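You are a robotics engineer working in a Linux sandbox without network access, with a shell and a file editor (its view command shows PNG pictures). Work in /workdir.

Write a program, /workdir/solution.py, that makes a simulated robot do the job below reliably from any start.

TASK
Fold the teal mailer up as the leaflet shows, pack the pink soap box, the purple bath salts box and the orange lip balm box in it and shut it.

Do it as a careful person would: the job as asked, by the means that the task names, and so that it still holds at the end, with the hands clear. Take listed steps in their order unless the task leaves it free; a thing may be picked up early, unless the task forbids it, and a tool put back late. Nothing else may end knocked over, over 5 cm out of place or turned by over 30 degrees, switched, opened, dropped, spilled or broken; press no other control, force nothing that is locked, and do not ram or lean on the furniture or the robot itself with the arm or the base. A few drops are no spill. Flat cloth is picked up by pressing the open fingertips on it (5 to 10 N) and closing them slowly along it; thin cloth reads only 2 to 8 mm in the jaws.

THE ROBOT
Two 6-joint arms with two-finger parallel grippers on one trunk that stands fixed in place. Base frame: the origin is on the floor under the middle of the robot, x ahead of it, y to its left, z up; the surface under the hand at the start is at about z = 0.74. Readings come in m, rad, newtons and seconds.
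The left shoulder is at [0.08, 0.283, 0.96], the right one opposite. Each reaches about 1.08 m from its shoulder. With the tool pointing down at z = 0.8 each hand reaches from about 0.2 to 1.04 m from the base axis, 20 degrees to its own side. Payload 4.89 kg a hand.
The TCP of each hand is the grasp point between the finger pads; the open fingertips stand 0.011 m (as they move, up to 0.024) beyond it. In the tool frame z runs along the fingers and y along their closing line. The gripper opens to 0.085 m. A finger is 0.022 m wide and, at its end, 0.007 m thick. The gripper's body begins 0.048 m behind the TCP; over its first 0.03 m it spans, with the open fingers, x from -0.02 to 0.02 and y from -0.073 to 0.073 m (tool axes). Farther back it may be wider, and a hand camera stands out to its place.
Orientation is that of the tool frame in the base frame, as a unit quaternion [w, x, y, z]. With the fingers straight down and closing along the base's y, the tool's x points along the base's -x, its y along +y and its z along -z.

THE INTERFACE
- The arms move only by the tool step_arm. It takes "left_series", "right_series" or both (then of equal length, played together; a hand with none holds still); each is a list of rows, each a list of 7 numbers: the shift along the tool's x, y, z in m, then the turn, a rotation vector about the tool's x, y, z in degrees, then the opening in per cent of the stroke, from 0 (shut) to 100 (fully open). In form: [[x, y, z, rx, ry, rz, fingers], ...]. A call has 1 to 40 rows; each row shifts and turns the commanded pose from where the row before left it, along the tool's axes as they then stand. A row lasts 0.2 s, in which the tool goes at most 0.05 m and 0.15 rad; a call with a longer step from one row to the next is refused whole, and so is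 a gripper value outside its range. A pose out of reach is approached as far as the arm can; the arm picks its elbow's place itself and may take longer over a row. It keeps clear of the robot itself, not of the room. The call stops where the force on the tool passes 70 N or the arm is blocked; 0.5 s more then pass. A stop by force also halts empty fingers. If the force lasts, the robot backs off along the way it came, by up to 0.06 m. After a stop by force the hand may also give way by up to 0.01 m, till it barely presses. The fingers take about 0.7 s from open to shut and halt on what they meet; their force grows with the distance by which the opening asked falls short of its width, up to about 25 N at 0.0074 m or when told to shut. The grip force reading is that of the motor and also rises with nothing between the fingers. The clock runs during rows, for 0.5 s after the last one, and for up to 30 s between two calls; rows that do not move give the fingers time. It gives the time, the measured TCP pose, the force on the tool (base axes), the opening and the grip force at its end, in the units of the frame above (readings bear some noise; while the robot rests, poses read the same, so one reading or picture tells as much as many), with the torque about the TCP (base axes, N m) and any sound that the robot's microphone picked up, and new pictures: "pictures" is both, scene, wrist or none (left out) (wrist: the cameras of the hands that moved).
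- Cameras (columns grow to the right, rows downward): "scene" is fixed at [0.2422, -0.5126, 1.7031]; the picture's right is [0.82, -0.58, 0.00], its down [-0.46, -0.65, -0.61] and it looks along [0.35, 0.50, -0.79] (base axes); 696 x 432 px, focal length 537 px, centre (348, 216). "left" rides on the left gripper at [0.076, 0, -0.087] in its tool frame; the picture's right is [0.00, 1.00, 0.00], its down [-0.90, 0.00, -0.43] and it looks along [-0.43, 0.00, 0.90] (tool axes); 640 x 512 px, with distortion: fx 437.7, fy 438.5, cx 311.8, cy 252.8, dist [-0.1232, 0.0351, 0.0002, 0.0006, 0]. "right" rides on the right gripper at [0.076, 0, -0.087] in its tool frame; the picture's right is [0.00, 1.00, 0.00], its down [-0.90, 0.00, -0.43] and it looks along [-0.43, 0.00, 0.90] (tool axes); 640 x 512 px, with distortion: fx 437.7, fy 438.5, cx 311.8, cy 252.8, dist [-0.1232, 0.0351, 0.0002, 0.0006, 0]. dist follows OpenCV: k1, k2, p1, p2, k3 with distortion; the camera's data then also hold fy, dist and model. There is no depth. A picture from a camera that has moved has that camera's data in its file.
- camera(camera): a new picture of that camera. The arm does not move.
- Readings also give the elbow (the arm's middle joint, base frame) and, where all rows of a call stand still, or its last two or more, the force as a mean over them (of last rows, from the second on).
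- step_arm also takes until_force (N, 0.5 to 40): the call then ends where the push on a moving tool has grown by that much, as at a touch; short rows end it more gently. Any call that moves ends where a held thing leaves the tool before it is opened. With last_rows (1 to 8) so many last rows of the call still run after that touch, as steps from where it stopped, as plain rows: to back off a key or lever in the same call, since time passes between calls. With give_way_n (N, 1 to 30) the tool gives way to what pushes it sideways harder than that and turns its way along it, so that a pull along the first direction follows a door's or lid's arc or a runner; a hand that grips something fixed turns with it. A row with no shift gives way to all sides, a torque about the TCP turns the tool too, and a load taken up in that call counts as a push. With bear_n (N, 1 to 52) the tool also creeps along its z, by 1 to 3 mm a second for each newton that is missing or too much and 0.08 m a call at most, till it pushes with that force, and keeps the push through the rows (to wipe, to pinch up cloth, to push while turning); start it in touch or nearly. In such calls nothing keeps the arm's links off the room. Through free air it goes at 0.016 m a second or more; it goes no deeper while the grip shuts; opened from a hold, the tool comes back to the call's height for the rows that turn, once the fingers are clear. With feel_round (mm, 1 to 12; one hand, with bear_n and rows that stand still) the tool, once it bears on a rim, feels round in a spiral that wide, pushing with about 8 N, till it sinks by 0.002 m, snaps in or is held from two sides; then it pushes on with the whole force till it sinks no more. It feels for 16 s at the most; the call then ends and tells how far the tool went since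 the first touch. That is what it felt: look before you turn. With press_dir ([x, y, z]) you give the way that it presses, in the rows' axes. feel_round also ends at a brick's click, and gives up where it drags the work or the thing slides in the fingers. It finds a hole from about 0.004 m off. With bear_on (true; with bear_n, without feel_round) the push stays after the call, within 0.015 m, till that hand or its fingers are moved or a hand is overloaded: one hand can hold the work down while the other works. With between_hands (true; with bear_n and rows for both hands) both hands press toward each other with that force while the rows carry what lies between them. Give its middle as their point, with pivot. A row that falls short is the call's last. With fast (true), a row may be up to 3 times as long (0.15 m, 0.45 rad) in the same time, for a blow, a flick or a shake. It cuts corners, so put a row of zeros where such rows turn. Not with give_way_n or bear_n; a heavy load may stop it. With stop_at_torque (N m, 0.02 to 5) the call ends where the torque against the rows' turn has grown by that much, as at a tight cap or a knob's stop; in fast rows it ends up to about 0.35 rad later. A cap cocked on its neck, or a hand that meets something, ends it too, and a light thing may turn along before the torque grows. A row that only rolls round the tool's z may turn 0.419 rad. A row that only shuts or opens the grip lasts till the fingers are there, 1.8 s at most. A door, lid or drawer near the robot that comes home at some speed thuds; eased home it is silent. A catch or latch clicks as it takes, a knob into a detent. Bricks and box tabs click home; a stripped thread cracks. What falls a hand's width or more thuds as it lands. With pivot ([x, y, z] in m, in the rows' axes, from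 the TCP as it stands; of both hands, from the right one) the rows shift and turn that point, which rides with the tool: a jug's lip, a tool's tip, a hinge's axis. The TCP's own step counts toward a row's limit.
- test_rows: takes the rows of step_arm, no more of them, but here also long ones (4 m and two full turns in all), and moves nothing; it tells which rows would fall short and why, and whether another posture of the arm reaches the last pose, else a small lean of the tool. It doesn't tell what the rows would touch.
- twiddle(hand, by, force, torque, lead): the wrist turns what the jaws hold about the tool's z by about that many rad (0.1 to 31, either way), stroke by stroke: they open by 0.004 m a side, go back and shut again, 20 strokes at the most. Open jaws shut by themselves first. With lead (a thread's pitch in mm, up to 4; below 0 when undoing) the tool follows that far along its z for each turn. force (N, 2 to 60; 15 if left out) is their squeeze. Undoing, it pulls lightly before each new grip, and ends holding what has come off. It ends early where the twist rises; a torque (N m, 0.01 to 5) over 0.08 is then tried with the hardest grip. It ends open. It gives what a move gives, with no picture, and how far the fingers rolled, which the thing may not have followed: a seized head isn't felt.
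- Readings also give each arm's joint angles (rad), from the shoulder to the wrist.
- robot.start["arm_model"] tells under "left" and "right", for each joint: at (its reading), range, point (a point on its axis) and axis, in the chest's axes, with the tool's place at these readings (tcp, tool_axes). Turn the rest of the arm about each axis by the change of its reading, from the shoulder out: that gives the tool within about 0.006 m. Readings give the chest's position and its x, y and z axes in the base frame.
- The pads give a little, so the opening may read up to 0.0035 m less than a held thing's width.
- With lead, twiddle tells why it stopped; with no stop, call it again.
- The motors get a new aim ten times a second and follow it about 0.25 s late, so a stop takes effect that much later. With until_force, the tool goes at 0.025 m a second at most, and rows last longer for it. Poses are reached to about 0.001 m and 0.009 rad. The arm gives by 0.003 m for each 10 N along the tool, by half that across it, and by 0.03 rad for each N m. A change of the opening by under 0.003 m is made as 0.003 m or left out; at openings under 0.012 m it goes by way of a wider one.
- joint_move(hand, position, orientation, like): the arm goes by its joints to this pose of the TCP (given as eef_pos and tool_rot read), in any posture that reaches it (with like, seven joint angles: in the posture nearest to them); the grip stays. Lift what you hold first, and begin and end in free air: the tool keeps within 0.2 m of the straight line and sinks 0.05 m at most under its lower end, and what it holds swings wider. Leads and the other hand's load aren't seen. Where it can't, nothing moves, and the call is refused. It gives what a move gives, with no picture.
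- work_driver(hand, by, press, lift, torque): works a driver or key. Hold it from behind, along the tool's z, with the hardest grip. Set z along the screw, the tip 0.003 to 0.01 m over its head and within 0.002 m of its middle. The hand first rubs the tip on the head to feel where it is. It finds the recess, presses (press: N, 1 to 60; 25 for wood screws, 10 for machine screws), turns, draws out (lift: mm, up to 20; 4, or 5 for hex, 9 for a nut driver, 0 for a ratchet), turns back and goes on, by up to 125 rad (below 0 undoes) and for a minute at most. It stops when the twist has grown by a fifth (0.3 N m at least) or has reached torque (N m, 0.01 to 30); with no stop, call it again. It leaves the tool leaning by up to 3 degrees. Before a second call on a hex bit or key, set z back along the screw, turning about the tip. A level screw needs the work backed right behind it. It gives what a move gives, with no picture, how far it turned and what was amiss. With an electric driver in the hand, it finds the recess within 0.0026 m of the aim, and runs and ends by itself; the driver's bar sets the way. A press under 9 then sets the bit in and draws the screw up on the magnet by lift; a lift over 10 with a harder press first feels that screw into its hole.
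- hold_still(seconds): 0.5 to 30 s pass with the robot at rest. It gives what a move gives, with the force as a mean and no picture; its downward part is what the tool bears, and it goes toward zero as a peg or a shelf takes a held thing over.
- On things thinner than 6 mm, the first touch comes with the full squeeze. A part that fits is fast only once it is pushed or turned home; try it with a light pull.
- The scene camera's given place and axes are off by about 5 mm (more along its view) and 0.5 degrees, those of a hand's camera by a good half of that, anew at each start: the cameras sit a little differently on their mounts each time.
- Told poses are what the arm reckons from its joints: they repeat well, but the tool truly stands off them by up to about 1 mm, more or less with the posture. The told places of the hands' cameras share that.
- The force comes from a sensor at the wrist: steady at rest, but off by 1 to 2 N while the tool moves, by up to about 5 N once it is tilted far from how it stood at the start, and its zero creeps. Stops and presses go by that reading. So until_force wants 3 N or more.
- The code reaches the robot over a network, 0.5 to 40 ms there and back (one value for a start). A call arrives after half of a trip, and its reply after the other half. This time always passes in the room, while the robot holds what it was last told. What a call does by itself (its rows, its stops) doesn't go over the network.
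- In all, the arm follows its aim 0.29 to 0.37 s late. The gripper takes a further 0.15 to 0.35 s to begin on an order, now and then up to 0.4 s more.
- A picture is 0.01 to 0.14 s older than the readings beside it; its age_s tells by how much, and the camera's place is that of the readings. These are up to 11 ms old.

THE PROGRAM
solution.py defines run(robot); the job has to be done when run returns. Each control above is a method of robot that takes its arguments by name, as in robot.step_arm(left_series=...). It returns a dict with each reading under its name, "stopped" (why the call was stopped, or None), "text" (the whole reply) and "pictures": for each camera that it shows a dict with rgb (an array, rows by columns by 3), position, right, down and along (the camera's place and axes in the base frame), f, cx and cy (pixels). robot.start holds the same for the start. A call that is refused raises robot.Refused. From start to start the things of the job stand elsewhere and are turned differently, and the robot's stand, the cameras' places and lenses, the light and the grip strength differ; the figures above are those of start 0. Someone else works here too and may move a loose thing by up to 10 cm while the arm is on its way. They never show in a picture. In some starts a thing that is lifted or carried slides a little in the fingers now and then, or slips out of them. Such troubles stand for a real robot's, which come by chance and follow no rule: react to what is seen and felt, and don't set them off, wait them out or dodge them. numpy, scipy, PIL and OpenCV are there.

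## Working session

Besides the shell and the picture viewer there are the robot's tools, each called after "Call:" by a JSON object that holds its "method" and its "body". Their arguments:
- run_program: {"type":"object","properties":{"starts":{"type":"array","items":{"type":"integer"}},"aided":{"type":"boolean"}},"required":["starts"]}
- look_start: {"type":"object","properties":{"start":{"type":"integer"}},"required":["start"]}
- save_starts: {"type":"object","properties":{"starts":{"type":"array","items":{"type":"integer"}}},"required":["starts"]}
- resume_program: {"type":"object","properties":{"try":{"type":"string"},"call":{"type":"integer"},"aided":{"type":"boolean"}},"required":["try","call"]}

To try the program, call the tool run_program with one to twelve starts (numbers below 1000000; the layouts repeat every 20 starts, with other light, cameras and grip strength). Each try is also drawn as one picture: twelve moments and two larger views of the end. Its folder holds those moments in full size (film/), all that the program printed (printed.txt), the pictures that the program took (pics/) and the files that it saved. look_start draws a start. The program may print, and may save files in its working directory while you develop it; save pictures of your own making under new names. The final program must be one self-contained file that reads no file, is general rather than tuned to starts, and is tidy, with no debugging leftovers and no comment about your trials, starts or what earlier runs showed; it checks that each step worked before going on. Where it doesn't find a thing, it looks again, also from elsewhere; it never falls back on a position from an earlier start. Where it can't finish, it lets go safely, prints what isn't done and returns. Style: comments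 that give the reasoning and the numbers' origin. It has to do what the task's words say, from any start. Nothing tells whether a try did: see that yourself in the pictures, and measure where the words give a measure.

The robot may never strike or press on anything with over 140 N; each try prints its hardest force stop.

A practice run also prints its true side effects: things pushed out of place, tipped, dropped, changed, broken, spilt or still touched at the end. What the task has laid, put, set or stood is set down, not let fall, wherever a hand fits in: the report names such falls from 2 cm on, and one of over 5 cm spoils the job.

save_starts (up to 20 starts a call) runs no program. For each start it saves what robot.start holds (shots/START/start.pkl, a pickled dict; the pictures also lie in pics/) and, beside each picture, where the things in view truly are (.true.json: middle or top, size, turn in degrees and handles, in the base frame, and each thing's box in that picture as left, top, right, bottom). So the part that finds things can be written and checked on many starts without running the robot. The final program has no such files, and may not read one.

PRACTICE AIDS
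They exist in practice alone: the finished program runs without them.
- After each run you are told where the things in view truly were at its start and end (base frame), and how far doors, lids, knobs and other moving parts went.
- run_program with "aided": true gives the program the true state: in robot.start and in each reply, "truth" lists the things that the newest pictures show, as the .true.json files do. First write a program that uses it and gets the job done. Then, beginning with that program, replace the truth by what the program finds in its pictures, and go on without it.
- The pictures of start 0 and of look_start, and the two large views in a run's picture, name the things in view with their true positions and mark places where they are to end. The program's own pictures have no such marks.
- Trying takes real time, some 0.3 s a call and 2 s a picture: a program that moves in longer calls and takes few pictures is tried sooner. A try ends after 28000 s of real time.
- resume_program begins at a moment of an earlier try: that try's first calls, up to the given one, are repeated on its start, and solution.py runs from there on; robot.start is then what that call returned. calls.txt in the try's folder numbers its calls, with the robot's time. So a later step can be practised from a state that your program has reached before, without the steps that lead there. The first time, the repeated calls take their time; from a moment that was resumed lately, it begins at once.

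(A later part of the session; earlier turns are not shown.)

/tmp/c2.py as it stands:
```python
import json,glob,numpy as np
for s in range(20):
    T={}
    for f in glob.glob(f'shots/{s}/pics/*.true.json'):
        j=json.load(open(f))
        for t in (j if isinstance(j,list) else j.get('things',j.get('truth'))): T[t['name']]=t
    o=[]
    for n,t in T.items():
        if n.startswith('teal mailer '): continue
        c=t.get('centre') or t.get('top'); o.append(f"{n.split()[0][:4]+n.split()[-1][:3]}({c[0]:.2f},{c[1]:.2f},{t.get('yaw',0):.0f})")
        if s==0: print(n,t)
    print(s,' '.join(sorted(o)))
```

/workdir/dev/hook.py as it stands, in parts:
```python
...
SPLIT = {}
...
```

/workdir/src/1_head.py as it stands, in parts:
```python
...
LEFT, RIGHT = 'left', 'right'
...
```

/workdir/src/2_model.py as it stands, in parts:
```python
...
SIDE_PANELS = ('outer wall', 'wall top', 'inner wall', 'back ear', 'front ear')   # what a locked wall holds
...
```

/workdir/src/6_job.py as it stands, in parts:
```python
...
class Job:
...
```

```bash
cd /workdir && grep -h "press_home" runs/061_start{4,6,10}/moves.txt | cut -c1-170 | head -60
```

```text
[285] 705s press_home: R(90.5 9.3 26.5) F(3.1 -0.0 0.4) w10.3 | M(0 6 2) LBe=73 LFe=79 Ro=90 Rt=55 Ri=123 
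[286] 707s press_home: L(-149.5 -41.5 178.2) F(1.5 -0.3 -0.7) w19.9 | M(-2 8 1) tilt1 B=86 lid=6 Rt=59 Ri=120 
[287] 708s press_home: R(89.2 10.7 24.6) F(-0.0 0.2 0.4) w13.9 | M(1 8 1) B=84 Rt=52 
[288] 710s press_home: R(89.3 10.7 24.3) F(0.3 0.2 -0.4) w9.2 | M(-2 8 0) tilt1 Rt=59 
[289] 712s press_home: R(88.5 11.3 13.5) F(4.2 -0.0 29.3) w9.6 | M(-2 9 -0) Rt=80 Ri=100 heard: click, click
[290] 714s press_home: R(88.3 11.0 11.9) F(4.3 -2.7 51.3) w9.6 | M(-2 9 -0) B=88 Rt=92 Ri=89 
[291] 715s press_home: R(87.0 9.7 10.2) F(0.2 -2.9 47.2) w23.6 | M(-2 9 0) Rt=95 Ri=86 
[292] 717s press_home: R(88.7 -1.7 14.7) F(0.1 0.2 -0.2) w23.6 | M(-1 2 -1) 
[313] 778s press_home: L(-90.1 10.0 26.0) F(0.3 -0.8 -1.3) w5.6 R(30.4 0.8 5.6) F(4.3 -0.7 34.8) w26.0 | M(3 4 2) LBe=86 LFe=85 
[314] 779s press_home: R(33.3 -1.9 22.4) F(0.2 1.2 -1.5) w24.0 | M(6 4 2) LBe=82 LFe=83 Rt=93 stopped in row 3 (right hand): the held thing left the tool; the commanded 
[315] 781s press_home: R(150.7 -39.3 178.6) F(-0.1 0.9 -1.0) w24.0 | M(8 6 4) Li=25 LFe=80 
[316] 782s press_home: L(-90.0 11.5 23.6) F(-0.1 -0.7 -1.5) w13.7 | M(8 6 4) LBe=76 
[317] 783s press_home: L(-90.1 11.6 23.6) F(-0.2 -0.3 -1.5) w4.8 | M(8 4 3) LBe=80 
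[318] 785s press_home: L(-90.3 12.0 7.7) F(-2.8 -1.9 33.5) w5.3 | M(7 0 -0) F=89 B=88 Lo=0 Lt=2 
[319] 787s press_home: L(-90.2 12.0 7.6) F(-3.8 -2.2 49.2) w5.6 | M(7 0 -0) 
[320] 790s press_home: L(-90.1 12.0 7.6) F(-4.0 -2.0 49.0) w5.6 | M(7 0 -0) 
[321] 792s press_home: L(-89.9 12.1 7.6) F(-4.2 -2.2 51.6) w5.6 | M(7 0 -0) 
[322] 794s press_home: L(-89.0 13.1 5.6) F(-0.3 2.5 47.3) w26.4 | M(7 0 -0) F=91 
[323] 796s press_home: L(-90.7 1.6 12.5) F(-0.3 -0.3 -1.7) w23.6 | M(6 -6 0) Lo=5 LBe=76 
[325] 802s press_home: L(-88.7 9.4 26.1) F(-0.4 -0.3 -1.5) w5.3 | M(7 -1 -1) LBe=81 LFe=82 
[326] 803s press_home: R(149.7 -40.1 179.7) F(0.1 0.6 -0.6) w24.0 | M(7 -1 -1) 
[327] 804s press_home: L(-88.7 10.7 24.2) F(-0.4 -0.3 -1.3) w12.7 | M(7 -1 -1) LBe=77 
[328] 806s press_home: L(-88.7 10.6 24.1) F(-0.2 -0.2 -1.3) w4.8 | M(8 1 -1) LBe=81 
[329] 808s press_home: L(-88.9 11.1 7.7) F(-2.8 -1.8 35.5) w4.3 | M(6 2 -1) B=91 Lo=0 
[330] 810s press_home: L(-88.8 11.2 7.6) F(-3.5 -2.0 50.6) w4.3 | M(6 2 -1) 
[331] 812s press_home: L(-88.7 11.2 7.6) F(-3.7 -1.8 50.5) w4.8 | M(6 2 -1) 
[332] 814s press_home: L(-88.7 11.3 7.6) F(-3.6 -1.9 50.7) w4.8 | M(7 2 -1) 
[333] 820s press_home: L(-88.1 11.2 5.9) F(-0.4 0.6 50.3) w26.0 | M(7 2 -1) 
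[334] 821s press_home: L(-89.4 0.2 11.6) F(0.1 -0.4 -1.4) w23.2 | M(5 -1 1) F=88 Lo=5 LBe=76 LFe=83 
[336] 827s press_home: L(-89.7 9.9 26.5) F(0.1 -0.5 -1.7) w4.8 | M(8 3 -3) LBe=81 LFe=82 
[337] 829s press_home: R(149.6 -39.9 179.8) F(-0.2 0.6 -0.6) w24.0 | M(8 3 -3) 
[338] 830s press_home: L(-89.6 11.2 24.5) F(0.1 -0.7 -1.7) w12.7 | M(8 3 -3) LBe=76 
[339] 832s press_home: L(-89.6 11.2 24.4) F(-0.4 -0.7 -1.6) w4.3 | M(7 2 -4) LBe=81 
[340] 834s press_home: L(-89.5 11.1 7.7) F(-3.1 -0.7 34.4) w4.3 | M(7 2 -4) Lo=0 
[341] 836s press_home: L(-89.5 11.1 7.6) F(-4.7 -0.8 52.5) w4.3 | M(7 2 -4) 
[342] 838s press_home: L(-89.5 11.1 7.6) F(-4.3 -0.6 52.3) w4.3 | M(7 2 -4) 
[343] 840s press_home: L(-89.5 11.1 7.6) F(-4.4 -0.7 50.4) w4.3 | M(7 2 -4) 
[344] 841s press_home: L(-88.5 11.6 5.9) F(-1.4 5.8 47.6) w26.0 | M(7 2 -4) F=91 LBe=78 
[345] 842s press_home: L(-89.3 0.7 12.1) F(-0.2 -0.6 -1.5) w24.0 | M(6 -1 -2) F=88 Lo=5 
[368] 910s press_home: L(-86.6 9.8 31.6) F(8.2 -9.5 13.1) w54.8 R(29.2 -4.5 5.8) F(6.0 -12.2 33.3) w72.0 | M(-1 72 -7) tilt23 Lo=6 LFe=83 
[369] 911s press_home: R(32.6 -5.5 55.8) F(0.2 1.3 0.6) w28.1 | M(-7 69 -14) tilt3 F=87 stopped in row 4 (right hand): the held thing left the tool; the commanded 
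[370] 913s press_home: R(150.7 -39.9 179.3) F(0.2 0.5 -0.9) w24.0 | M(-8 63 -16) 
[371] 914s press_home: L(-89.9 14.0 23.7) F(0.0 -0.7 -1.4) w12.7 | M(-7 64 -16) 
[372] 915s press_home: L(-89.9 14.0 23.6) F(0.1 -0.6 -1.4) w5.6 | M(-7 64 -16) 
[373] 917s press_home: L(-89.8 13.7 5.1) F(-2.7 -3.8 33.6) w5.6 | M(-7 64 -16) 
[374] 920s press_home: L(-89.8 13.7 5.2) F(-4.4 -7.5 52.3) w5.6 | M(-7 64 -16) 
[375] 922s press_home: L(-89.7 13.7 5.2) F(-4.1 -7.5 51.9) w5.6 | M(-7 64 -16) 
[376] 924s press_home: L(-89.7 13.7 5.2) F(-4.2 -7.4 51.9) w6.0 | M(-7 64 -16) 
[377] 926s press_home: L(-89.5 15.7 2.3) F(-0.9 -1.3 43.9) w30.7 | M(-7 64 -16) 
[378] 927s press_home: L(-90.6 4.3 8.9) F(0.3 0.6 -1.3) w24.4 | M(-7 64 -16) stopped in row 3 (left hand): the held thing left the tool; the commanded p
[379] 928s press_home: L(-89.4 9.8 12.4) F(-0.3 -0.8 -1.5) w24.4 | M(-7 64 -16) 
[381] 934s press_home: L(-89.4 9.4 25.9) F(0.4 -0.3 -1.3) w6.0 | M(-6 65 -17) 
[382] 936s press_home: R(149.7 -40.0 180.0) F(0.4 0.5 -1.4) w24.0 | M(-6 65 -17) 
[383] 937s press_home: L(-89.3 10.6 23.9) F(0.5 -0.2 -1.3) w12.7 | M(-6 65 -17) 
[384] 938s press_home: L(-89.3 10.7 23.8) F(0.3 -0.3 -1.3) w6.0 | M(-6 65 -17) 
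[385] 940s press_home: L(-89.0 10.3 5.1) F(-0.1 -7.2 34.6) w5.6 | M(-6 65 -17) 
[386] 942s press_home: L(-88.9 10.3 5.2) F(-1.4 -8.4 52.2) w6.0 | M(-6 65 -17) 
[387] 944s press_home: L(-88.9 10.3 5.2) F(-1.3 -8.5 52.2) w6.0 | M(-6 65 -17) 
[388] 947s press_home: L(-88.9 10.3 5.2) F(-1.1 -8.3 49.8) w6.0 | M(-6 65 -17) 
[389] 948s press_home: L(-88.9 12.0 2.9) F(-0.7 -2.5 42.4) w28.8 | M(-6 65 -17) 
```

```bash
cd /workdir && cat > /tmp/x.py <<'EOF'
SPLIT['fold_side']=5
_s2 = Job.survey
def survey(self):
    _s2(self); self.locked.add(RIGHT)
    held = {f'right {name}': 90 for name in SIDE_PANELS}; self.state.update(held); self.free -= set(held)
Job.survey = survey
EOF
dev/mk resume=061_start4:23 stop=pack extra=/tmp/x.py; cat src/2_model.py | sed -n 1,106p
```

```text
resume 061_start4 call 295
# ------------------------------------------------------------------ the mailer and the boxes
# All sizes were measured in rectified hand-camera pictures of the flat blank and of the boxes.

CARD = 3.0                         # thickness; the hinges lie in the middle of the card
Panel = namedtuple('Panel', 'parent hinge outward outline')
Item = namedtuple('Item', 'length width height tint')

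# tint: least and greatest [log(red/green), log(blue/green)] of a box's main colour, less the wood's
ITEMS = {'purple bath salts box': Item(70, 46, 18, ((-0.08, 0.42), (0.07, 0.75))),
         'orange lip balm box': Item(66, 30, 18, ((0.12, -0.65), (0.36, 0.06))),
         'pink soap box': Item(70, 46, 20, ((0.07, 0.22), (0.30, 0.46)))}


def make_panels():
    """The panels of the flat blank, parents first; outlines run anticlockwise."""
    def both(half):
        return half + [(-u, v) for u, v in half[::-1]]

    panels = {
        'floor': Panel(None, None, None, both([(93.3, -56.5), (93.3, 56.5)])),
        'front wall': Panel('floor', 56.5, -V, both([(4, -111), (11, -121.5), (90, -121.5), (90, -56.5)])),
        'back wall': Panel('floor', 56.5, V, both([(90, 56.5), (90, 121.5)])),
        'lid': Panel('back wall', 121.5, V, both([(82, 121.5), (82, 231)])),
        'flap': Panel('lid', 231, V, both([(77.5, 231), (77.5, 268), (75.8, 276.4), (71, 283.5),
                                           (64, 288.3), (55.5, 290)]))}
    ear = [(90, 60), (139, 60), (142.5, 64), (142.5, 103.7), (117, 118), (90, 119.5)]
    wing = [(82, 124), (92, 125.5), (102, 130), (112, 138), (124, 151), (138, 171), (138, 204.6), (82, 224.5)]
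    for side, s in SIDE.items():
        for name, parent, outline in (
                ('outer wall', 'floor', [(93.3, -58), (158.3, -58), (158.3, 58), (93.3, 58)]),
                ('wall top', side + ' outer wall', [(158.3, -54), (165.2, -54), (165.2, 54), (158.3, 54)]),
                ('inner wall', side + ' wall top', [(165.2, -54), (228.7, -51), (228.7, 51), (165.2, 54)]),
                ('back ear', 'back wall', ear),
                ('front ear', 'front wall', [(u, -v) for u, v in ear[::-1]]),
                ('wing', 'lid', wing)):
            panels[f'{side} {name}'] = Panel(parent, min(u for u, _ in outline), s * U,
                                             [(s * u, v) for u, v in outline[::s]])
    return panels


PANELS = make_panels()
NAMES = list(PANELS)
HINGES = NAMES[1:]
SIDE_PANELS = ('outer wall', 'wall top', 'inner wall', 'back ear', 'front ear')   # what a locked wall holds
MAP_ORIGIN = np.array([250, 140])  # where the mailer's origin lies in PANEL_MAP
PANEL_MAP = np.full((450, 500), -1, np.int16)   # the flat blank at 1 mm a cell: index of the panel
for _index, _panel in enumerate(PANELS.values()):
    cv2.fillPoly(PANEL_MAP, [np.int32((_panel.outline + MAP_ORIGIN) * 8)], _index, shift=3)


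def panel_at(flat):
    column, row = np.rint(np.clip(flat[..., :2] + MAP_ORIGIN, 0, (499, 449))).astype(int).T
    return PANEL_MAP[row, column].T


def outline_samples(spacing=5):
    """Points along all outlines: panel, place, direction, and the hinge they lie on (0: a cut edge)."""
    rows = []
    for index, panel in enumerate(PANELS.values()):
        corners = np.c_[panel.outline, np.full(len(panel.outline), CARD / 2)]
        for a, b in zip(corners, np.roll(corners, -1, 0)):
            count, along = max(1, int(np.linalg.norm(b - a) / spacing)), unit(b - a)
            for place in a + np.outer((np.arange(count) + 0.5) / count, b - a):
                beyond = panel_at(place + 1.5 * np.cross(along, Z))
                joined = beyond >= 0 and (PANELS[NAMES[beyond]].parent == NAMES[index]
                                          or panel.parent == NAMES[beyond])
                rows.append((index, place, along, max(index, beyond) if joined else 0))
    return [np.array(column) for column in zip(*rows)]


EDGE_PANEL, EDGE_PLACE, EDGE_ALONG, EDGE_HINGE = outline_samples()
EDGE_SPLIT = np.flatnonzero(np.diff(EDGE_PANEL)) + 1    # where the next panel's outline begins
SPOT_PLACE = grid(np.arange(-240, 241, 20), np.arange(-110, 291, 20), [CARD / 2])
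SPOT_PLACE = SPOT_PLACE[panel_at(SPOT_PLACE) >= 0]      # points spread evenly over the card
SPOT_PANEL = panel_at(SPOT_PLACE)


def panel_frames(state):
    """Rotation and shift that take each panel from the flat blank to its place in the room."""
    turns, shifts = [turn(Z, state['yaw'])], [np.array([state['x'], state['y'], 0.0])]
    for name in HINGES:
        panel = PANELS[name]
        parent = NAMES.index(panel.parent)
        fold = turn((panel.outward[1], -panel.outward[0], 0), state[name])
        hinge = panel.hinge * panel.outward + CARD / 2 * Z
        turns.append(turns[parent] @ fold)
        shifts.append(turns[parent] @ (hinge - fold @ hinge) + shifts[parent])
    return np.array(turns), np.array(shifts)


def folded(frames, panels, flat):
    """Places in the room of points of the flat blank."""
    return np.einsum('nij,nj->ni', frames[0][panels], flat) + frames[1][panels]


def behind_card(frames, eye, points, own=-1):
    """Which points a panel (other than their own) hides from the eye."""
    turns, shifts = frames
    start = np.einsum('kji,kj->ki', turns, eye - shifts)[:, None]
    way = (points - eye) @ turns
    share = (CARD / 2 - start[..., 2]) / np.where(np.abs(way[..., 2]) < 1e-6, 1e-6, way[..., 2])
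    index = np.arange(len(NAMES))[:, None]
    hit = panel_at(start + share[..., None] * way) == index
    return (hit & (share > 0) & (share < 1) & (index != own)).any(0)
```

Call:
{"method": "resume_program", "body": {"try": "061_start4", "call": 295, "aided": true}}

```text
start 4: the program ran to its end; ended at 817 s after 50 calls; force stops 0; side effects: none; picture: runs/063_start4/film.png
truly, at the start (base frame, m): teal mailer middle [0.497, 0.249, 0.741], turned 132.0 degrees; pink soap box middle [0.653, 0.419, 0.75], turned -169.0 degrees; teal mailer inside top [0.494, 0.247, 0.743], turned 132.0 degrees; purple bath salts box middle [0.654, 0.025, 0.749], turned -32.0 degrees; orange lip balm box middle [0.664, -0.162, 0.749], turned -3.0 degrees; teal mailer right front ear middle [0.485, 0.394, 0.741], turned to -0.0 degrees (shut 90.0, open 0.0); teal mailer front wall middle [0.563, 0.309, 0.741], turned to 0.0 degrees (shut 90.0, open 0.0); teal mailer right outer wall middle [0.413, 0.343, 0.741], turned to -0.0 degrees (shut 90.0, open 0.0); teal mailer right wall top middle [0.389, 0.37, 0.741], turned to 0.0 degrees (shut 90.0, open 0.0); teal mailer right inner wall middle [0.365, 0.396, 0.741], turned to 0.0 degrees (shut 90.0, open 0.0); teal mailer right back ear middle [0.355, 0.277, 0.741], turned to 0.0 degrees (shut 90.0, open 0.0); teal mailer left front ear middle [0.639, 0.222, 0.741], turned to -0.0 degrees (shut 90.0, open 0.0); teal mailer back wall middle [0.43, 0.19, 0.741], turned to -0.0 degrees (shut 90.0, open 0.0); teal mailer left outer wall middle [0.581, 0.156, 0.741], turned to -0.0 degrees (shut 90.0, open 0.0); teal mailer left lid wing middle [0.436, 0.053, 0.741], turned to 0.0 degrees (shut 90.0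, open 0.0); teal mailer left back ear middle [0.508, 0.105, 0.741], turned to 0.0 degrees (shut 90.0, open 0.0)
truly, at the end (base frame, m): teal mailer middle [0.524, 0.083, 0.741], turned -93.0 degrees; pink soap box middle [0.719, 0.422, 0.75], turned -169.0 degrees; teal mailer inside top [0.528, 0.083, 0.743], turned -93.0 degrees; purple bath salts box middle [0.87, 0.179, 0.749], turned -31.0 degrees; orange lip balm box middle [0.664, -0.162, 0.749], turned -3.0 degrees; teal mailer tuck flap middle [0.561, 0.081, 0.943], turned to 12.6 degrees (shut 90.0, open 0.0); teal mailer right lid wing middle [0.569, -0.026, 0.861], turned to 0.1 degrees (shut 90.0, open 0.0); teal mailer left lid wing middle [0.582, 0.186, 0.861], turned to -0.7 degrees (shut 90.0, open 0.0); teal mailer lid middle [0.576, 0.08, 0.861], turned to 6.8 degrees (shut 90.0, open 0.0); teal mailer right wall top middle [0.519, -0.007, 0.806], turned to 93.5 degrees (shut 90.0, open 0.0); teal mailer left wall top middle [0.53, 0.173, 0.806], turned to 93.4 degrees (shut 90.0, open 0.0); teal mailer left front ear middle [0.498, 0.175, 0.773], turned to 89.5 degrees (shut 90.0, open 0.0); teal mailer right outer wall middle [0.519, -0.01, 0.774], turned to 89.6 degrees (shut 90.0, open 0.0); teal mailer right inner wall middle [0.519, -0.003, 0.774], turned to 85.8 degrees (shut 90.0, open 0.0); teal mailer front wall middle [0.468, 0.087, 0.774], turned to 89.3 degrees (shut 90.0, open 0.0); teal mailer left inner wall middle [0.53, 0.169, 0.774], turned to 86.0 degrees (shut 90.0, open 0.0)
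truly, parts that move: teal mailer right front ear turns from 90 (shut) to 0 (open) degrees: -0 at the start, -0 to 89.5 on the way, 89.5 at the end; teal mailer front wall turns from 90 (shut) to 0 (open) degrees: 0 at the start, 0 to 90 on the way, 89.3 at the end; teal mailer right outer wall turns from 90 (shut) to 0 (open) degrees: -0 at the start, -0 to 89.6 on the way, 89.6 at the end; teal mailer right wall top turns from 90 (shut) to 0 (open) degrees: 0 at the start, 0 to 93.7 on the way, 93.5 at the end; teal mailer right inner wall turns from 90 (shut) to 0 (open) degrees: 0 at the start, 0 to 85.8 on the way, 85.8 at the end; teal mailer right back ear turns from 90 (shut) to 0 (open) degrees: 0 at the start, 0 to 89.5 on the way, 89.5 at the end; teal mailer left front ear turns from 90 (shut) to 0 (open) degrees: -0 at the start, -0 to 90 on the way, 89.5 at the end; teal mailer back wall turns from 90 (shut) to 0 (open) degrees: -0 at the start, -0 to 89.3 on the way, 89.3 at the end
```

```bash
cd /workdir && cat runs/063_start4/moves.txt | cut -c1-190
```

```text
[296] 724s pictures: L(457.2 147.1 315.9) F(-1.1 -0.5 -0.3) R(457.0 2.1 315.6) F(0.8 -0.3 -0.2) |  F=90 lid=6 flap=13 LBe=73 LFe=80 Ro=90 Rt=94 Ri=86 RFe=90 
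  look 1 (resume 296) 3.1s (509.1 74.2 274.4) err(-1.9 -0.8 0.4)
table front 350 wall 630 places [[495.0, 110.0, -90.0], [495.0, 110.0, -90.0], [495.0, 80.0, -90.0]]
== lock the left wall [298] 724s
[299] 732s hold_floor: L(-220.6 0.9 170.5) F(0.8 0.3 -0.1) R(42.3 -15.0 70.3) F(-0.6 0.5 -0.9) | M(-1 2 -0) B=88 RBe=90 
[300] 733s hold: R(30.4 -8.1 38.2) F(-0.4 0.8 -0.5) | M(-1 2 -0) 
[301] 735s hold: R(30.5 0.4 10.4) F(-0.3 1.1 -0.5) | M(-1 2 -0) 
[302] 737s hold: R(30.2 0.5 5.5) F(3.1 -7.4 31.9) | M(-1 3 -0) 
[303] 738s hold: R(30.3 0.6 5.5) F(0.8 -1.8 36.1) | M(-1 3 -0) 
  again 2 moved(1.5 0.6 0.0) err(-1.4 -0.1 0.4)
[305] 740s fold_side: L(-235.3 0.4 80.8) F(1.2 -0.1 0.3) R(30.8 -1.0 5.5) F(0.8 -1.9 36.0) | M(-0 1 -0) 
[306] 742s scoop: L(-237.7 1.5 4.2) F(1.3 -0.5 0.4) R(30.8 -1.0 5.5) F(0.8 -1.9 35.6) | M(-0 1 -0) 
[307] 744s scoop: L(-237.7 0.9 -0.4) F(0.3 0.2 1.5) R(30.8 -1.0 5.5) F(0.5 -1.9 35.6) | M(-0 1 -0) 
[308] 747s scoop: L(-233.3 1.0 -0.4) F(-8.3 -1.3 3.1) R(30.8 -1.0 5.5) F(0.7 -1.8 35.3) | M(-0 1 -0) 
[309] 749s scoop: L(-230.8 1.0 15.7) F(-6.0 -1.0 0.7) R(30.8 -1.0 5.5) F(0.8 -1.8 35.5) | M(-0 1 -0) Lt=7 Li=7 
[310] 751s scoop: L(-221.1 0.8 37.2) F(-6.2 -0.5 3.2) R(30.8 -1.0 5.5) F(0.8 -1.6 35.4) | M(-0 1 -0) Lt=15 Li=20 
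[311] 753s scoop: L(-206.6 0.8 52.6) F(-3.1 -0.5 2.6) R(30.8 -1.0 5.5) F(1.0 -1.7 35.6) | M(-0 1 -0) Li=40 
[312] 756s scoop: L(-177.7 1.0 63.1) F(0.8 0.3 -0.2) R(30.8 -1.0 5.5) F(1.2 -1.8 35.3) | M(-0 1 -0) Lt=-2 Li=17 
[313] 758s scoop: L(-242.5 0.3 22.8) F(1.0 0.1 -0.2) R(30.7 -1.0 5.5) F(1.1 -1.9 35.5) | M(-0 1 -0) 
[314] 760s fold_side: L(-242.4 0.5 5.6) F(0.9 -1.0 -0.1) R(30.8 -1.0 5.5) F(0.2 -2.1 35.6) | M(-0 1 -0) 
[315] 762s fold_side: L(-201.8 -0.1 18.7) F(0.6 -0.4 0.5) R(35.2 -1.2 5.4) F(13.3 -4.6 34.2) | M(7 2 -0) Lo=5 Lt=7 Li=32 
[316] 765s fold_side: L(-184.9 0.4 34.0) F(-0.3 -1.6 -0.1) R(35.1 -1.1 5.4) F(11.9 -4.2 33.8) | M(7 2 -0) Lo=11 Lt=11 Li=39 
[317] 767s fold_side: L(-170.8 0.6 58.7) F(-0.2 -0.8 -0.9) w3.6 R(35.0 -1.1 5.4) F(12.4 -4.4 34.2) | M(7 2 -0) B=86 Lo=26 LBe=74 
[318] 769s fold_side: L(-151.6 0.4 74.5) F(-0.7 -1.3 0.1) w18.7 R(35.0 -1.0 5.4) F(12.0 -4.0 34.0) | M(7 2 -0) F=88 Lo=43 Li=41 LBe=82 LFe=84 
[319] 771s fold_side: L(-128.4 0.1 82.6) F(-0.0 -0.6 1.0) w32.4 R(34.9 -1.0 5.4) F(11.6 -4.1 34.4) | M(7 2 -0) Lo=63 Li=37 LBe=86 LFe=87 
[320] 772s fold_side: L(-103.7 0.0 81.6) F(0.2 -0.6 1.4) w47.5 R(34.9 -1.0 5.4) F(12.0 -4.2 34.4) | M(7 2 -0) B=87 Lo=85 Lt=7 Li=30 LBe=89 LFe=89 
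[321] 774s fold_side: L(-78.8 0.5 72.2) F(-0.8 -0.8 1.8) w56.9 R(34.9 -0.9 5.4) F(11.5 -4.0 33.8) | M(7 2 -0) Lo=90 Lt=20 Li=43 
[322] 776s fold_side: L(-70.6 0.6 52.7) F(0.2 -0.5 2.3) w57.1 R(34.8 -0.9 5.4) F(11.8 -3.6 34.3) | M(7 2 -0) Lt=59 
[323] 778s fold_side: L(-71.2 0.3 41.5) F(1.8 -0.3 1.9) w50.8 R(34.8 -1.0 5.5) F(11.1 -3.5 34.0) | M(7 2 -0) Lt=80 
[324] 779s fold_side: L(-74.2 0.7 35.8) F(1.1 0.3 1.5) w43.9 R(34.8 -1.0 5.5) F(11.4 -3.9 34.1) | M(7 2 -0) Lo=88 Lt=93 
[325] 784s press_home: L(-83.7 9.6 30.0) F(17.1 -3.8 9.1) w21.6 R(31.6 -0.6 5.6) F(1.3 -1.0 34.6) | M(1 2 -0) Lt=91 Li=73 
[326] 786s press_home: L(-87.5 11.5 28.3) F(2.7 -3.4 10.6) w19.9 R(153.3 -43.2 176.0) F(0.0 0.5 -1.1) | M(-3 3 -1) Lt=86 Li=80 
[327] 788s press_home: L(-87.8 11.4 28.7) F(0.5 -0.8 -0.1) w18.7 | M(-2 3 -1) Lt=82 Li=85 
[328] 790s press_home: L(-88.3 11.4 28.7) F(-1.2 -0.8 2.1) w15.1 | M(-1 2 -1) Lt=74 Li=99 
[329] 792s press_home: L(-88.6 11.2 28.8) F(-0.4 -1.1 -1.9) w24.0 | M(0 2 -1) Lt=72 Li=102 
[330] 793s press_home: L(-88.1 5.2 38.5) F(-0.9 -0.8 -1.7) w24.0 | M(0 2 -1) 
[331] 794s fold_side: L(-75.3 2.0 31.2) F(0.6 -0.0 0.0) w41.3 | M(0 2 -1) 
[332] 796s fold_side: L(-74.3 0.1 34.2) F(1.2 -0.5 -0.3) w44.4 | M(0 2 -1) 
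[333] 800s press_home: L(-89.3 10.3 25.5) F(0.3 -0.4 -1.8) w9.6 | M(1 4 -0) Lo=90 Li=108 
[334] 802s press_home: R(149.5 -40.2 180.0) F(0.0 0.6 -0.7) | M(1 4 -0) 
[335] 803s press_home: L(-89.4 11.6 23.6) F(0.4 -0.3 -1.7) w12.7 | M(0 4 -0) Lt=76 Li=104 
[336] 804s press_home: L(-89.4 11.6 23.4) F(-0.0 -0.5 -1.7) w9.6 | M(0 4 -0) 
[337] 806s press_home: L(-89.0 11.8 13.4) F(-2.0 -0.0 26.2) w9.6 | M(1 4 -0) B=89 Lt=84 Li=96 heard: click, click
[338] 808s press_home: L(-89.1 11.0 10.7) F(-4.3 -1.1 52.1) w9.6 | M(1 4 -0) Lt=94 Li=86 
[339] 809s press_home: L(-88.0 9.6 9.7) F(-0.2 0.7 46.5) w23.6 | M(1 4 -0) 
[340] 811s press_home: L(-88.5 -0.6 16.6) F(-0.1 -0.5 -1.8) w23.6 | M(1 0 -0) 
[341] 813s fold_side: L(-88.1 -0.7 88.8) F(0.7 0.0 -0.6) w30.0 | M(-6 12 -7) tilt1 
[342] 815s withdraw: L(-88.3 -2.8 264.7) F(1.6 -0.3 -0.1) w30.0 R(149.7 -39.7 265.0) F(-0.1 0.3 -1.1) | M(-7 14 -7) 
[343] 817s pictures: L(458.8 147.2 315.6) F(-0.4 -0.7 -0.1) R(457.9 2.1 314.8) F(0.9 -0.8 -0.4) |  
  look 3 (resume 343) 8.5s (524.4 82.7 267.0) err(0.4 -0.3 0.0) lid=7(-3) Lo=90 Li=179 LBe=90 LFe=90
== pack the purple bath salts box [345] 817s
end [345] 817s
```

```bash
cd /workdir && grep -n "look 2[3-9]\|look 3[0-3]\|== \|!!" runs/061_start4/log.txt | sed -n '/look 23/,$p' | cut -c1-200 | head -30; sed -n '/^\[34[6-9]\]/,/^\[368\]/p' runs/061_start4/moves.txt | cut -c1-200 | head -40
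```

```text
51:  look 23 (resume 295) 9.0s (509.3 74.3 274.4) err(-1.7 -0.7 0.4) F=90 B=88 flap=13 LBe=73 LFe=80 Ro=90 Ri=179 RBe=90 RFe=90
52:== lock the left wall [297] 723s
53:  look 24 (resume 348) 7.7s (513.8 71.6 268.2) err(-1.2 -0.4 0.2) F=88 B=91 Lo=5 Li=27(-11)? LBe=76 LFe=83
54:== bring the mailer into reach [350] 849s
56:  look 25 (resume 358) 2.8s (491.0 67.5 269.0) err(-2.0 -0.5 0.0) B=88 flap=52 Li=27
57:== lock the left wall [360] 876s
58:  look 26 (resume 406) 8.7s (554.0 72.0 253.2) err(-2.0 -0.0 1.2) lid=2 flap=61 Lo=7 LFe=83(+3)
59:== bring the mailer into reach [408] 985s
61:  look 27 (resume 416) 3.2s (484.6 76.2 269.3) err(-1.4 -0.8 0.3) flap=54 Lo=7(-3)? LFe=83
62:== lock the left wall [418] 1015s
63:  look 28 (resume 458) 9.3s (512.8 152.4 268.5) err(-1.2 -0.6 0.5) Lo=48 Li=84(+4) LBe=84
64:== bring the mailer into reach [460] 1127s
66:  look 29 (resume 468) 3.4s (488.3 87.1 274.4) err(-1.7 -0.9 0.4) Li=84(+3)
67:== lock the left wall [470] 1158s
69:  !! lock the left wall: stopped in row 4 (right hand): the force on the tool passed its limit at 70 N (the readings are from after the stop); the commanded pose is now the measured one
70:  look 30 (resume 474) 9.1s (556.9 34.3 291.3) err(-0.1 -1.7 0.3) flap=60 Li=84(+4)
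71:== bring the mailer into reach [476] 1172s
73:  look 31 (resume 484) 3.0s (491.5 87.8 275.4) err(-1.5 -1.2 0.4) lid=3(+3) Li=84(+3)
74:== lock the left wall [486] 1204s
75:  look 32 (resume 524) 8.4s (524.0 174.4 275.7) err(-2.0 -0.6 0.7) Lo=50
76:== bring the mailer into reach [526] 1306s
78:  look 33 (resume 534) 3.0s (483.9 86.5 277.1) err(-2.1 -0.5 0.1) Li=85(+3) LFe=86(+3)
79:== bring the mailer into reach [536] 1336s
82:  !! Stopped: could not lock the left wall. Not done: lock the left wall, pack the purple bath salts box, pack the orange lip balm box, pack the pink soap box, fold the right wing in, fold the left
[346] 844s fold_side: L(-88.3 -0.5 89.7) F(0.8 -0.5 -0.7) w28.8 | M(3 5 -7) LBe=76 
[347] 847s withdraw: L(-88.7 -3.6 265.2) F(1.4 -0.3 0.0) w28.8 R(149.7 -40.0 265.4) F(0.6 0.7 -1.3) w24.0 | M(3 5 -7) 
[348] 849s pictures: L(457.3 145.7 316.1) F(0.0 -0.5 0.2) R(457.0 1.7 316.7) F(0.5 -0.6 -0.8) |  
  look 24 (resume 348) 7.7s (513.8 71.6 268.2) err(-1.2 -0.4 0.2) F=88 B=91 Lo=5 Li=27(-11)? LBe=76 LFe=83
== bring the mailer into reach [350] 849s
  drag (513.8 71.6 268.2) -> (495.0 80.0 -90.0)
[351] 859s step_aside: R(420.9 -309.9 297.0) F(-0.1 -0.6 -0.2) |  
[352] 863s drag: L(514.2 71.3 98.4) F(-1.4 -0.6 5.6) w70.8 |  lid=18 flap=40 
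[353] 865s drag: L(512.4 71.4 7.2) F(-0.3 -0.7 0.3) w70.8 |  lid=6 
[354] 867s drag: L(512.5 71.1 3.4) F(-3.5 -0.4 18.5) w73.2 |  B=89 
[355] 868s drag: L(494.2 79.3 3.3) F(5.4 -2.8 18.2) w72.7 |  
[356] 871s withdraw: L(493.5 79.3 5.0) F(0.3 -0.4 -0.8) |  
[357] 874s withdraw: L(487.6 79.6 263.0) F(-0.2 -0.4 -0.5) |  flap=52 
[358] 876s pictures: L(441.1 153.6 328.1) F(-0.1 -1.1 -0.8) R(441.0 7.6 318.0) F(0.3 -0.9 -0.8) |  
  look 25 (resume 358) 2.8s (491.0 67.5 269.0) err(-2.0 -0.5 0.0) B=88 flap=52 Li=27
== lock the left wall [360] 876s
[361] 884s hold_floor: L(-220.3 1.2 170.7) F(1.3 -0.5 0.1) R(39.3 -3.4 70.0) F(0.6 0.7 0.4) w24.0 | M(-23 35 4) lid=8 flap=67 
[362] 885s hold: R(27.2 0.6 19.3) F(-8.0 0.6 19.5) w54.8 | M(-5 68 -9) tilt7 F=91 
[363] 887s hold: R(27.5 -0.5 11.7) F(-4.4 -5.1 32.3) w72.0 | M(-3 67 -8) tilt11 F=86 lid=6 
[364] 888s hold: R(27.2 -1.4 11.1) F(-1.1 -5.4 34.0) w72.0 | M(-3 67 -8) tilt12 
[365] 889s hold: R(27.0 -2.7 10.7) F(-0.6 -7.1 34.1) w72.0 | M(-4 67 -8) tilt13 
[366] 899s fold_side: L(-97.2 1.5 107.8) F(0.8 -0.4 0.1) R(27.3 -3.7 9.6) F(-0.6 -8.6 34.8) w72.0 | M(-4 67 -8) tilt15 
[367] 906s fold_side: L(-74.9 2.4 39.8) F(-6.8 -6.0 18.5) w80.4 R(30.0 -4.9 6.4) F(9.7 -12.0 33.1) w72.0 | M(0 72 -7) tilt22 F=84 B=86 LFe=108 
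[368] 910s press_home: L(-86.6 9.8 31.6) F(8.2 -9.5 13.1) w54.8 R(29.2 -4.5 5.8) F(6.0 -12.2 33.3) w72.0 | M(-1 72 -7) tilt23 Lo=6 LFe=83 
```

```bash
cd /workdir && for s in 4 6 10; do echo START $s; sed -n '/== fold the front/,/== fold the right ears/p' runs/061_start$s/moves.txt | grep -v "pictures\|withdraw\|drag" | grep "scoop\|bend\|look\|==" | cut -c1-150 | sed 's/ R([^|]*|/ |/' | head -34; done
```

```text
START 4
== fold the front wall up [104] 206s
[110] 222s scoop: L(-21.3 -130.1 3.9) F(1.2 -0.1 0.3) | M(-1 2 -0) 
[111] 224s scoop: L(-21.7 -129.7 -0.2) F(0.3 -1.1 0.6) | M(-1 2 -0) 
[112] 226s scoop: L(-21.5 -118.1 2.2) F(0.4 -5.5 8.1) | M(-1 2 -0) 
[113] 229s scoop: L(-21.8 -70.4 39.5) F(0.3 -1.0 0.0) | M(-1 2 -0) 
[114] 231s scoop: L(-21.3 -134.4 5.8) F(-0.1 -0.2 -0.2) | M(-1 2 -0) 
[116] 242s bend: L(-22.6 -19.2 50.0) F(-0.5 -1.6 -1.0) w26.8 | M(-1 3 -0) 
[117] 244s bend: L(-22.0 -9.8 41.6) F(-1.3 -1.7 -1.2) w24.0 | M(-1 3 -0) 
[118] 248s bend: | M(-1 3 -0) 
[119] 252s bend: L(-21.4 -78.6 107.3) F(-0.9 -1.4 -1.5) w30.0 | M(-1 3 -0) 
  look 15 (resume 121) 2.6s (497.1 110.7 267.1) err(-1.9 -1.3 0.1)
== fold the front wall up [123] 260s
[129] 277s scoop: L(-21.3 -129.4 3.2) F(0.7 -0.4 0.2) | M(-1 2 -0) 
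[130] 279s scoop: L(-21.2 -128.7 -0.5) F(-0.8 -0.4 4.7) | M(-1 2 -0) 
[131] 282s scoop: L(-21.1 -124.9 -0.7) F(3.8 -11.7 7.8) | M(-1 2 -0) 
[132] 285s scoop: L(-21.2 -111.1 37.4) F(0.2 -0.3 -0.2) | M(-1 2 -0) F=9 
[133] 287s scoop: L(-21.8 -134.2 5.9) F(0.2 -0.6 0.2) | M(-1 2 -0) 
[135] 298s bend: L(-22.3 -19.4 52.1) F(-1.4 -4.1 2.2) w25.2 | M(-1 2 -0) F=121 
[136] 300s bend: L(-22.2 -10.8 43.8) F(-2.3 -5.1 3.3) w25.2 | M(-1 2 -0) F=136 LFe=-2 RFe=-2 
[137] 303s bend: | M(-1 2 -0) 
[138] 308s bend: L(-22.0 -78.6 107.9) F(-1.0 -1.3 -1.1) w28.1 | M(-1 2 -0) F=77 
  look 16 (resume 140) 2.5s (496.0 110.4 267.1) err(-3.0 -0.6 0.1) F=77
== fold the back wall up [142] 315s
[150] 336s scoop: L(0.0 299.3 2.5) F(0.3 -0.7 0.3) | M(-1 3 -0) 
[151] 338s scoop: L(0.4 299.2 -0.7) F(-0.9 -2.4 3.5) | M(-1 3 -0) 
[152] 340s scoop: L(0.5 297.1 0.1) F(1.7 12.4 0.3) | M(-1 3 -0) 
[153] 344s scoop: L(0.3 282.8 38.6) F(0.2 5.7 1.1) | M(-1 3 -0) flap=40 
[154] 346s scoop: L(0.3 303.6 4.8) F(0.7 -0.9 0.4) | M(-1 3 -0) flap=15 
[162] 362s bend: L(-0.2 180.9 161.9) F(0.8 2.5 1.4) w50.8 | M(0 1 -0) B=26 lid=19 flap=29 
[163] 366s bend: | M(0 1 -0) 
[164] 369s bend: L(-0.2 259.5 94.9) F(1.6 -0.6 1.1) w60.7 | M(0 1 -0) B=10 lid=7 flap=17 
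[166] 379s bend: L(-102.2 43.9 151.1) F(1.2 1.1 1.5) w50.8 | M(-1 -2 2) B=74 lid=16 flap=12 
[167] 382s bend: | M(-1 -2 2) 
[168] 385s bend: L(-102.9 179.0 133.9) F(1.5 -0.6 0.9) w50.8 | M(-1 -2 2) B=30 lid=5 
START 6
== fold the front wall up [42] 80s
[48] 95s scoop: L(0.5 20.8 6.7) F(-0.0 1.4 34.1) | M(2 -0 0) 
[49] 97s scoop: L(0.5 20.8 6.7) F(-0.2 1.6 34.1) | M(2 -0 0) 
[50] 99s scoop: L(0.5 20.8 6.7) F(-0.1 2.3 33.4) | M(2 -0 0) 
[51] 103s scoop: L(0.5 20.8 6.7) F(-0.1 1.9 33.9) | M(2 -0 0) F=33 
[52] 106s scoop: L(0.5 20.8 6.7) F(-0.0 1.4 34.4) | M(2 -0 0) F=11 
[54] 116s bend: L(0.5 20.9 6.7) F(-0.1 1.8 34.1) | M(2 -0 0) F=124 
[55] 119s bend: L(0.5 20.9 6.7) F(-0.0 2.1 33.6) | M(2 -0 0) F=138 LFe=-7 RFe=-7 
[56] 122s bend: L(0.5 20.9 6.7) F(-0.1 1.9 33.7) | M(2 -0 0) 
[57] 126s bend: L(0.5 20.9 6.7) F(-0.2 1.6 34.1) | M(2 -0 0) F=80 LFe=-1 RFe=-1 
  look 9 (resume 59) 2.5s (632.8 120.7 -90.3) err(-0.2 1.7 -0.3) F=80
== bring the mailer into reach [61] 134s
  look 10 (resume 70) 0.9s (532.4 161.5 -91.5) err(0.4 1.5 -0.5)
== fold the back wall up [72] 158s
[80] 177s scoop: L(-0.2 298.8 3.5) F(0.7 0.3 0.1) | M(2 -0 0) 
[81] 179s scoop: L(0.2 299.1 0.1) F(0.2 1.2 3.2) | M(2 -0 0) 
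[82] 181s scoop: L(-0.2 294.8 -0.0) F(0.6 11.9 0.2) | M(2 -0 0) 
[83] 184s scoop: L(-0.1 280.3 38.1) F(0.3 0.4 0.2) | M(2 -0 0) flap=11 
[84] 187s scoop: L(-0.3 303.5 5.2) F(1.1 0.2 0.6) | M(2 -0 0) 
[92] 204s bend: L(0.1 183.1 162.5) F(0.8 1.3 -0.6) w50.8 | M(2 -3 0) B=24 lid=23 flap=24 
[93] 208s bend: | M(2 -3 0) 
[94] 211s bend: L(-0.2 261.0 95.8) F(0.2 -1.2 -0.1) w60.1 | M(2 -3 0) B=8 lid=9 flap=13 
[96] 220s bend: L(-102.1 43.3 152.6) F(1.1 2.3 1.0) w50.8 | M(2 -3 1) B=73 lid=19 
[97] 223s bend: | M(2 -3 1) 
[98] 226s bend: L(-103.3 179.3 132.6) F(0.5 0.2 0.0) w53.3 | M(2 -3 1) B=34 lid=9 
  look 11 (resume 101) 5.0s (526.5 160.5 -91.2) err(0.5 1.5 -0.2) B=34 lid=9 flap=12
== fold the back wall up [103] 238s
[111] 267s bend: L(-102.8 -94.0 72.7) F(-0.5 2.3 2.0) w50.4 | M(2 -0 0) lid=23 Lw=3 RBe=-2 
[112] 271s bend: | M(2 -0 0) RBe=-5 
[113] 275s bend: L(-103.5 101.7 195.0) F(1.3 0.5 -0.1) w49.7 | M(2 -0 0) lid=10 Lw=1 RBe=-1 
  look 12 (resume 115) 4.0s (525.2 158.8 -91.3) err(0.2 0.8 -0.5) B=75
== bring the mailer into reach [117] 280s
  look 13 (resume 125) 1.5s (604.4 87.6 -87.3) err(0.4 1.6 -0.2) B=69
== fold the right ears in [127] 307s
START 10
== fold the front wall up [95] 188s
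[101] 203s scoop: L(-22.0 -129.8 2.8) F(-0.2 0.2 0.5) | M(-1 2 -1) 
[102] 205s scoop: L(-22.4 -129.6 0.1) F(-0.5 0.0 0.7) | M(-1 2 -1) 
[103] 207s scoop: L(-21.5 -116.3 2.3) F(-0.6 -4.5 10.2) | M(-1 2 -1) 
[104] 210s scoop: L(-22.3 -60.4 39.8) F(0.6 0.5 1.0) | M(-1 2 -1) 
[105] 212s scoop: L(-21.6 -134.3 5.0) F(0.2 0.2 1.1) | M(-1 2 -1) 
[107] 223s bend: L(-21.8 -18.7 50.5) F(-1.5 2.0 1.0) w26.8 | M(-1 2 -1) 
[108] 225s bend: L(-21.3 -9.2 41.5) F(-2.3 1.5 1.4) w23.6 | M(-1 2 -1) 
[109] 228s bend: | M(-1 2 -1) 
[110] 232s bend: L(-22.2 -79.2 107.6) F(-1.9 1.0 0.6) w29.5 | M(-1 2 -1) 
  look 15 (resume 112) 2.3s (454.7 98.2 -84.4) err(-1.3 -1.8 0.6)
== fold the front wall up [114] 239s
[120] 256s scoop: L(-22.3 -129.5 4.6) F(-0.8 1.0 0.7) | M(-2 2 -1) 
[121] 258s scoop: L(-22.6 -130.0 -0.4) F(-1.1 1.2 0.7) | M(-2 2 -1) 
[122] 260s scoop: L(-22.4 -124.8 -0.6) F(0.7 -12.3 2.6) | M(-2 2 -1) 
[123] 264s scoop: L(-21.7 -109.5 38.9) F(-0.8 0.8 0.4) | M(-2 2 -1) F=11 
[124] 266s scoop: L(-22.6 -134.2 6.0) F(-1.1 0.4 1.0) | M(-2 2 -1) 
[126] 276s bend: L(-22.9 -19.3 52.3) F(-2.2 -1.2 4.6) w25.6 | M(-2 2 -1) F=122 
[127] 278s bend: L(-22.5 -10.7 43.9) F(-3.4 -2.8 6.2) w26.0 | M(-2 2 -1) F=136 LFe=-2 RFe=-2 
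[128] 282s bend: L(-22.6 -10.3 43.8) F(-3.4 -2.1 5.9) w25.6 | M(-2 2 -1) 
[129] 286s bend: L(-22.9 -79.2 107.8) F(-2.1 1.3 0.6) w28.8 | M(-2 2 -1) F=77 
  look 16 (resume 131) 2.5s (455.0 97.6 -84.3) err(-1.0 -1.4 0.7) F=77
== fold the back wall up [133] 292s
[141] 311s scoop: L(0.6 299.4 4.4) F(-0.6 0.8 1.1) | M(-1 2 -1) 
[142] 313s scoop: L(1.1 299.7 1.3) F(-0.3 0.9 0.4) | M(-1 2 -1) 
[143] 316s scoop: L(1.0 283.7 2.2) F(-0.7 2.5 2.9) | M(-1 2 -1) 
[144] 319s scoop: L(0.6 232.8 40.4) F(-0.7 2.1 0.9) | M(-1 2 -1) 
[145] 321s scoop: L(0.7 304.4 5.9) F(-0.6 0.7 0.8) | M(-1 2 -1) 
[153] 336s bend: L(-0.1 182.6 162.8) F(0.3 0.1 1.5) w51.6 | M(-1 -1 -1) 
[154] 340s bend: | M(-1 -1 -1) 
[155] 344s bend: L(-0.4 261.3 95.4) F(-0.3 0.5 0.5) w58.3 | M(-1 -1 -1) 
[157] 353s bend: L(-103.2 43.4 152.3) F(-0.3 0.8 1.1) w51.6 | M(-1 -1 -1) 
[158] 356s bend: | M(-1 -1 -1) 
[159] 359s bend: L(-102.2 178.7 132.6) F(0.0 0.1 0.6) w51.6 | M(-1 -1 -1) 
```

```bash
cd /workdir && awk '/^\[487\]/,/^\[500\]/' runs/061_start4/moves.txt | cut -c1-200; cat dev/c2.py | head -60
```

```text
[487] 1212s hold_floor: L(-219.8 0.7 169.0) F(0.5 0.1 0.0) R(40.6 -5.1 69.9) F(-0.3 0.7 0.0) w24.0 | M(-18 38 6) flap=70 
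[488] 1213s hold: R(29.3 -0.1 10.0) F(0.7 1.7 -0.7) w24.0 | M(-19 42 6) F=89 
[489] 1216s hold: R(29.2 1.7 4.2) F(0.9 -1.2 30.5) w27.6 | M(-19 42 6) 
[490] 1218s get_under: L(-99.4 4.5 52.7) F(-5.2 3.9 13.6) w80.4 R(29.1 1.9 4.1) F(1.4 -2.2 35.3) w28.1 | M(-19 42 6) Lo=70 Lt=67 LBe=88 LFe=88 
[491] 1223s fold_side: L(-72.1 2.3 61.7) F(2.7 0.1 5.4) w61.2 R(29.1 1.9 4.1) F(0.9 -1.8 35.0) w28.1 | M(-19 42 6) Lo=84 Lt=85 Li=29 
[492] 1226s fold_side: L(-73.9 3.1 39.1) F(-0.0 1.9 8.0) w48.8 R(29.1 1.9 4.1) F(1.3 -1.7 35.0) w28.1 | M(-19 42 6) Lo=90 Lt=95 Li=27 LBe=90 LFe=90 
[493] 1230s press_home: L(-83.6 16.3 39.6) F(13.6 13.5 31.8) w35.2 R(29.2 1.7 4.1) F(0.1 -2.0 34.8) w27.6 | M(-19 42 6) Lt=97 Li=43 
[494] 1232s press_home: R(31.9 -1.1 41.6) F(0.7 1.3 -1.2) w22.8 | M(-25 44 7) stopped in row 4 (right hand): the held thing left the tool; the commanded 
[495] 1234s press_home: R(149.9 -38.5 179.2) F(0.1 1.4 -0.8) w22.8 | M(-25 44 8) Li=40 
[496] 1240s press_home: L(-86.5 15.1 42.4) F(1.6 -2.9 7.4) w27.6 | M(-26 44 8) Lo=88 Li=36 
[497] 1246s press_home: L(-86.6 15.3 42.3) F(1.5 -2.5 7.3) w27.6 | M(-26 44 8) 
[498] 1248s press_home: L(-86.3 14.7 42.9) F(0.2 -0.3 -0.8) w24.4 | M(-47 42 4) Lt=94 Li=43 
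[499] 1249s press_home: L(-86.6 8.2 53.3) F(0.1 0.5 -0.5) w24.4 | M(-53 38 4) Lo=86 Lt=84 Li=39 
[500] 1251s fold_side: L(-74.5 -0.3 32.7) F(1.0 -0.3 0.4) w43.9 | M(-58 33 3) F=91 lid=1 Lo=88 Lt=91 Li=42 
import sys; sys.path.insert(0,'/workdir/dev')
import glob, model as m
exec(''.join(open(f).read()+'\n' for f in sorted(glob.glob('/workdir/src/*.py'))))
def H(p): return (p.tip+p.axes[:,2]*(24.2-tip_length(p.width)),p.axes,p.width)
def clr(A,p,lim=8): return m.clearance(A,*H(p),lim)
```

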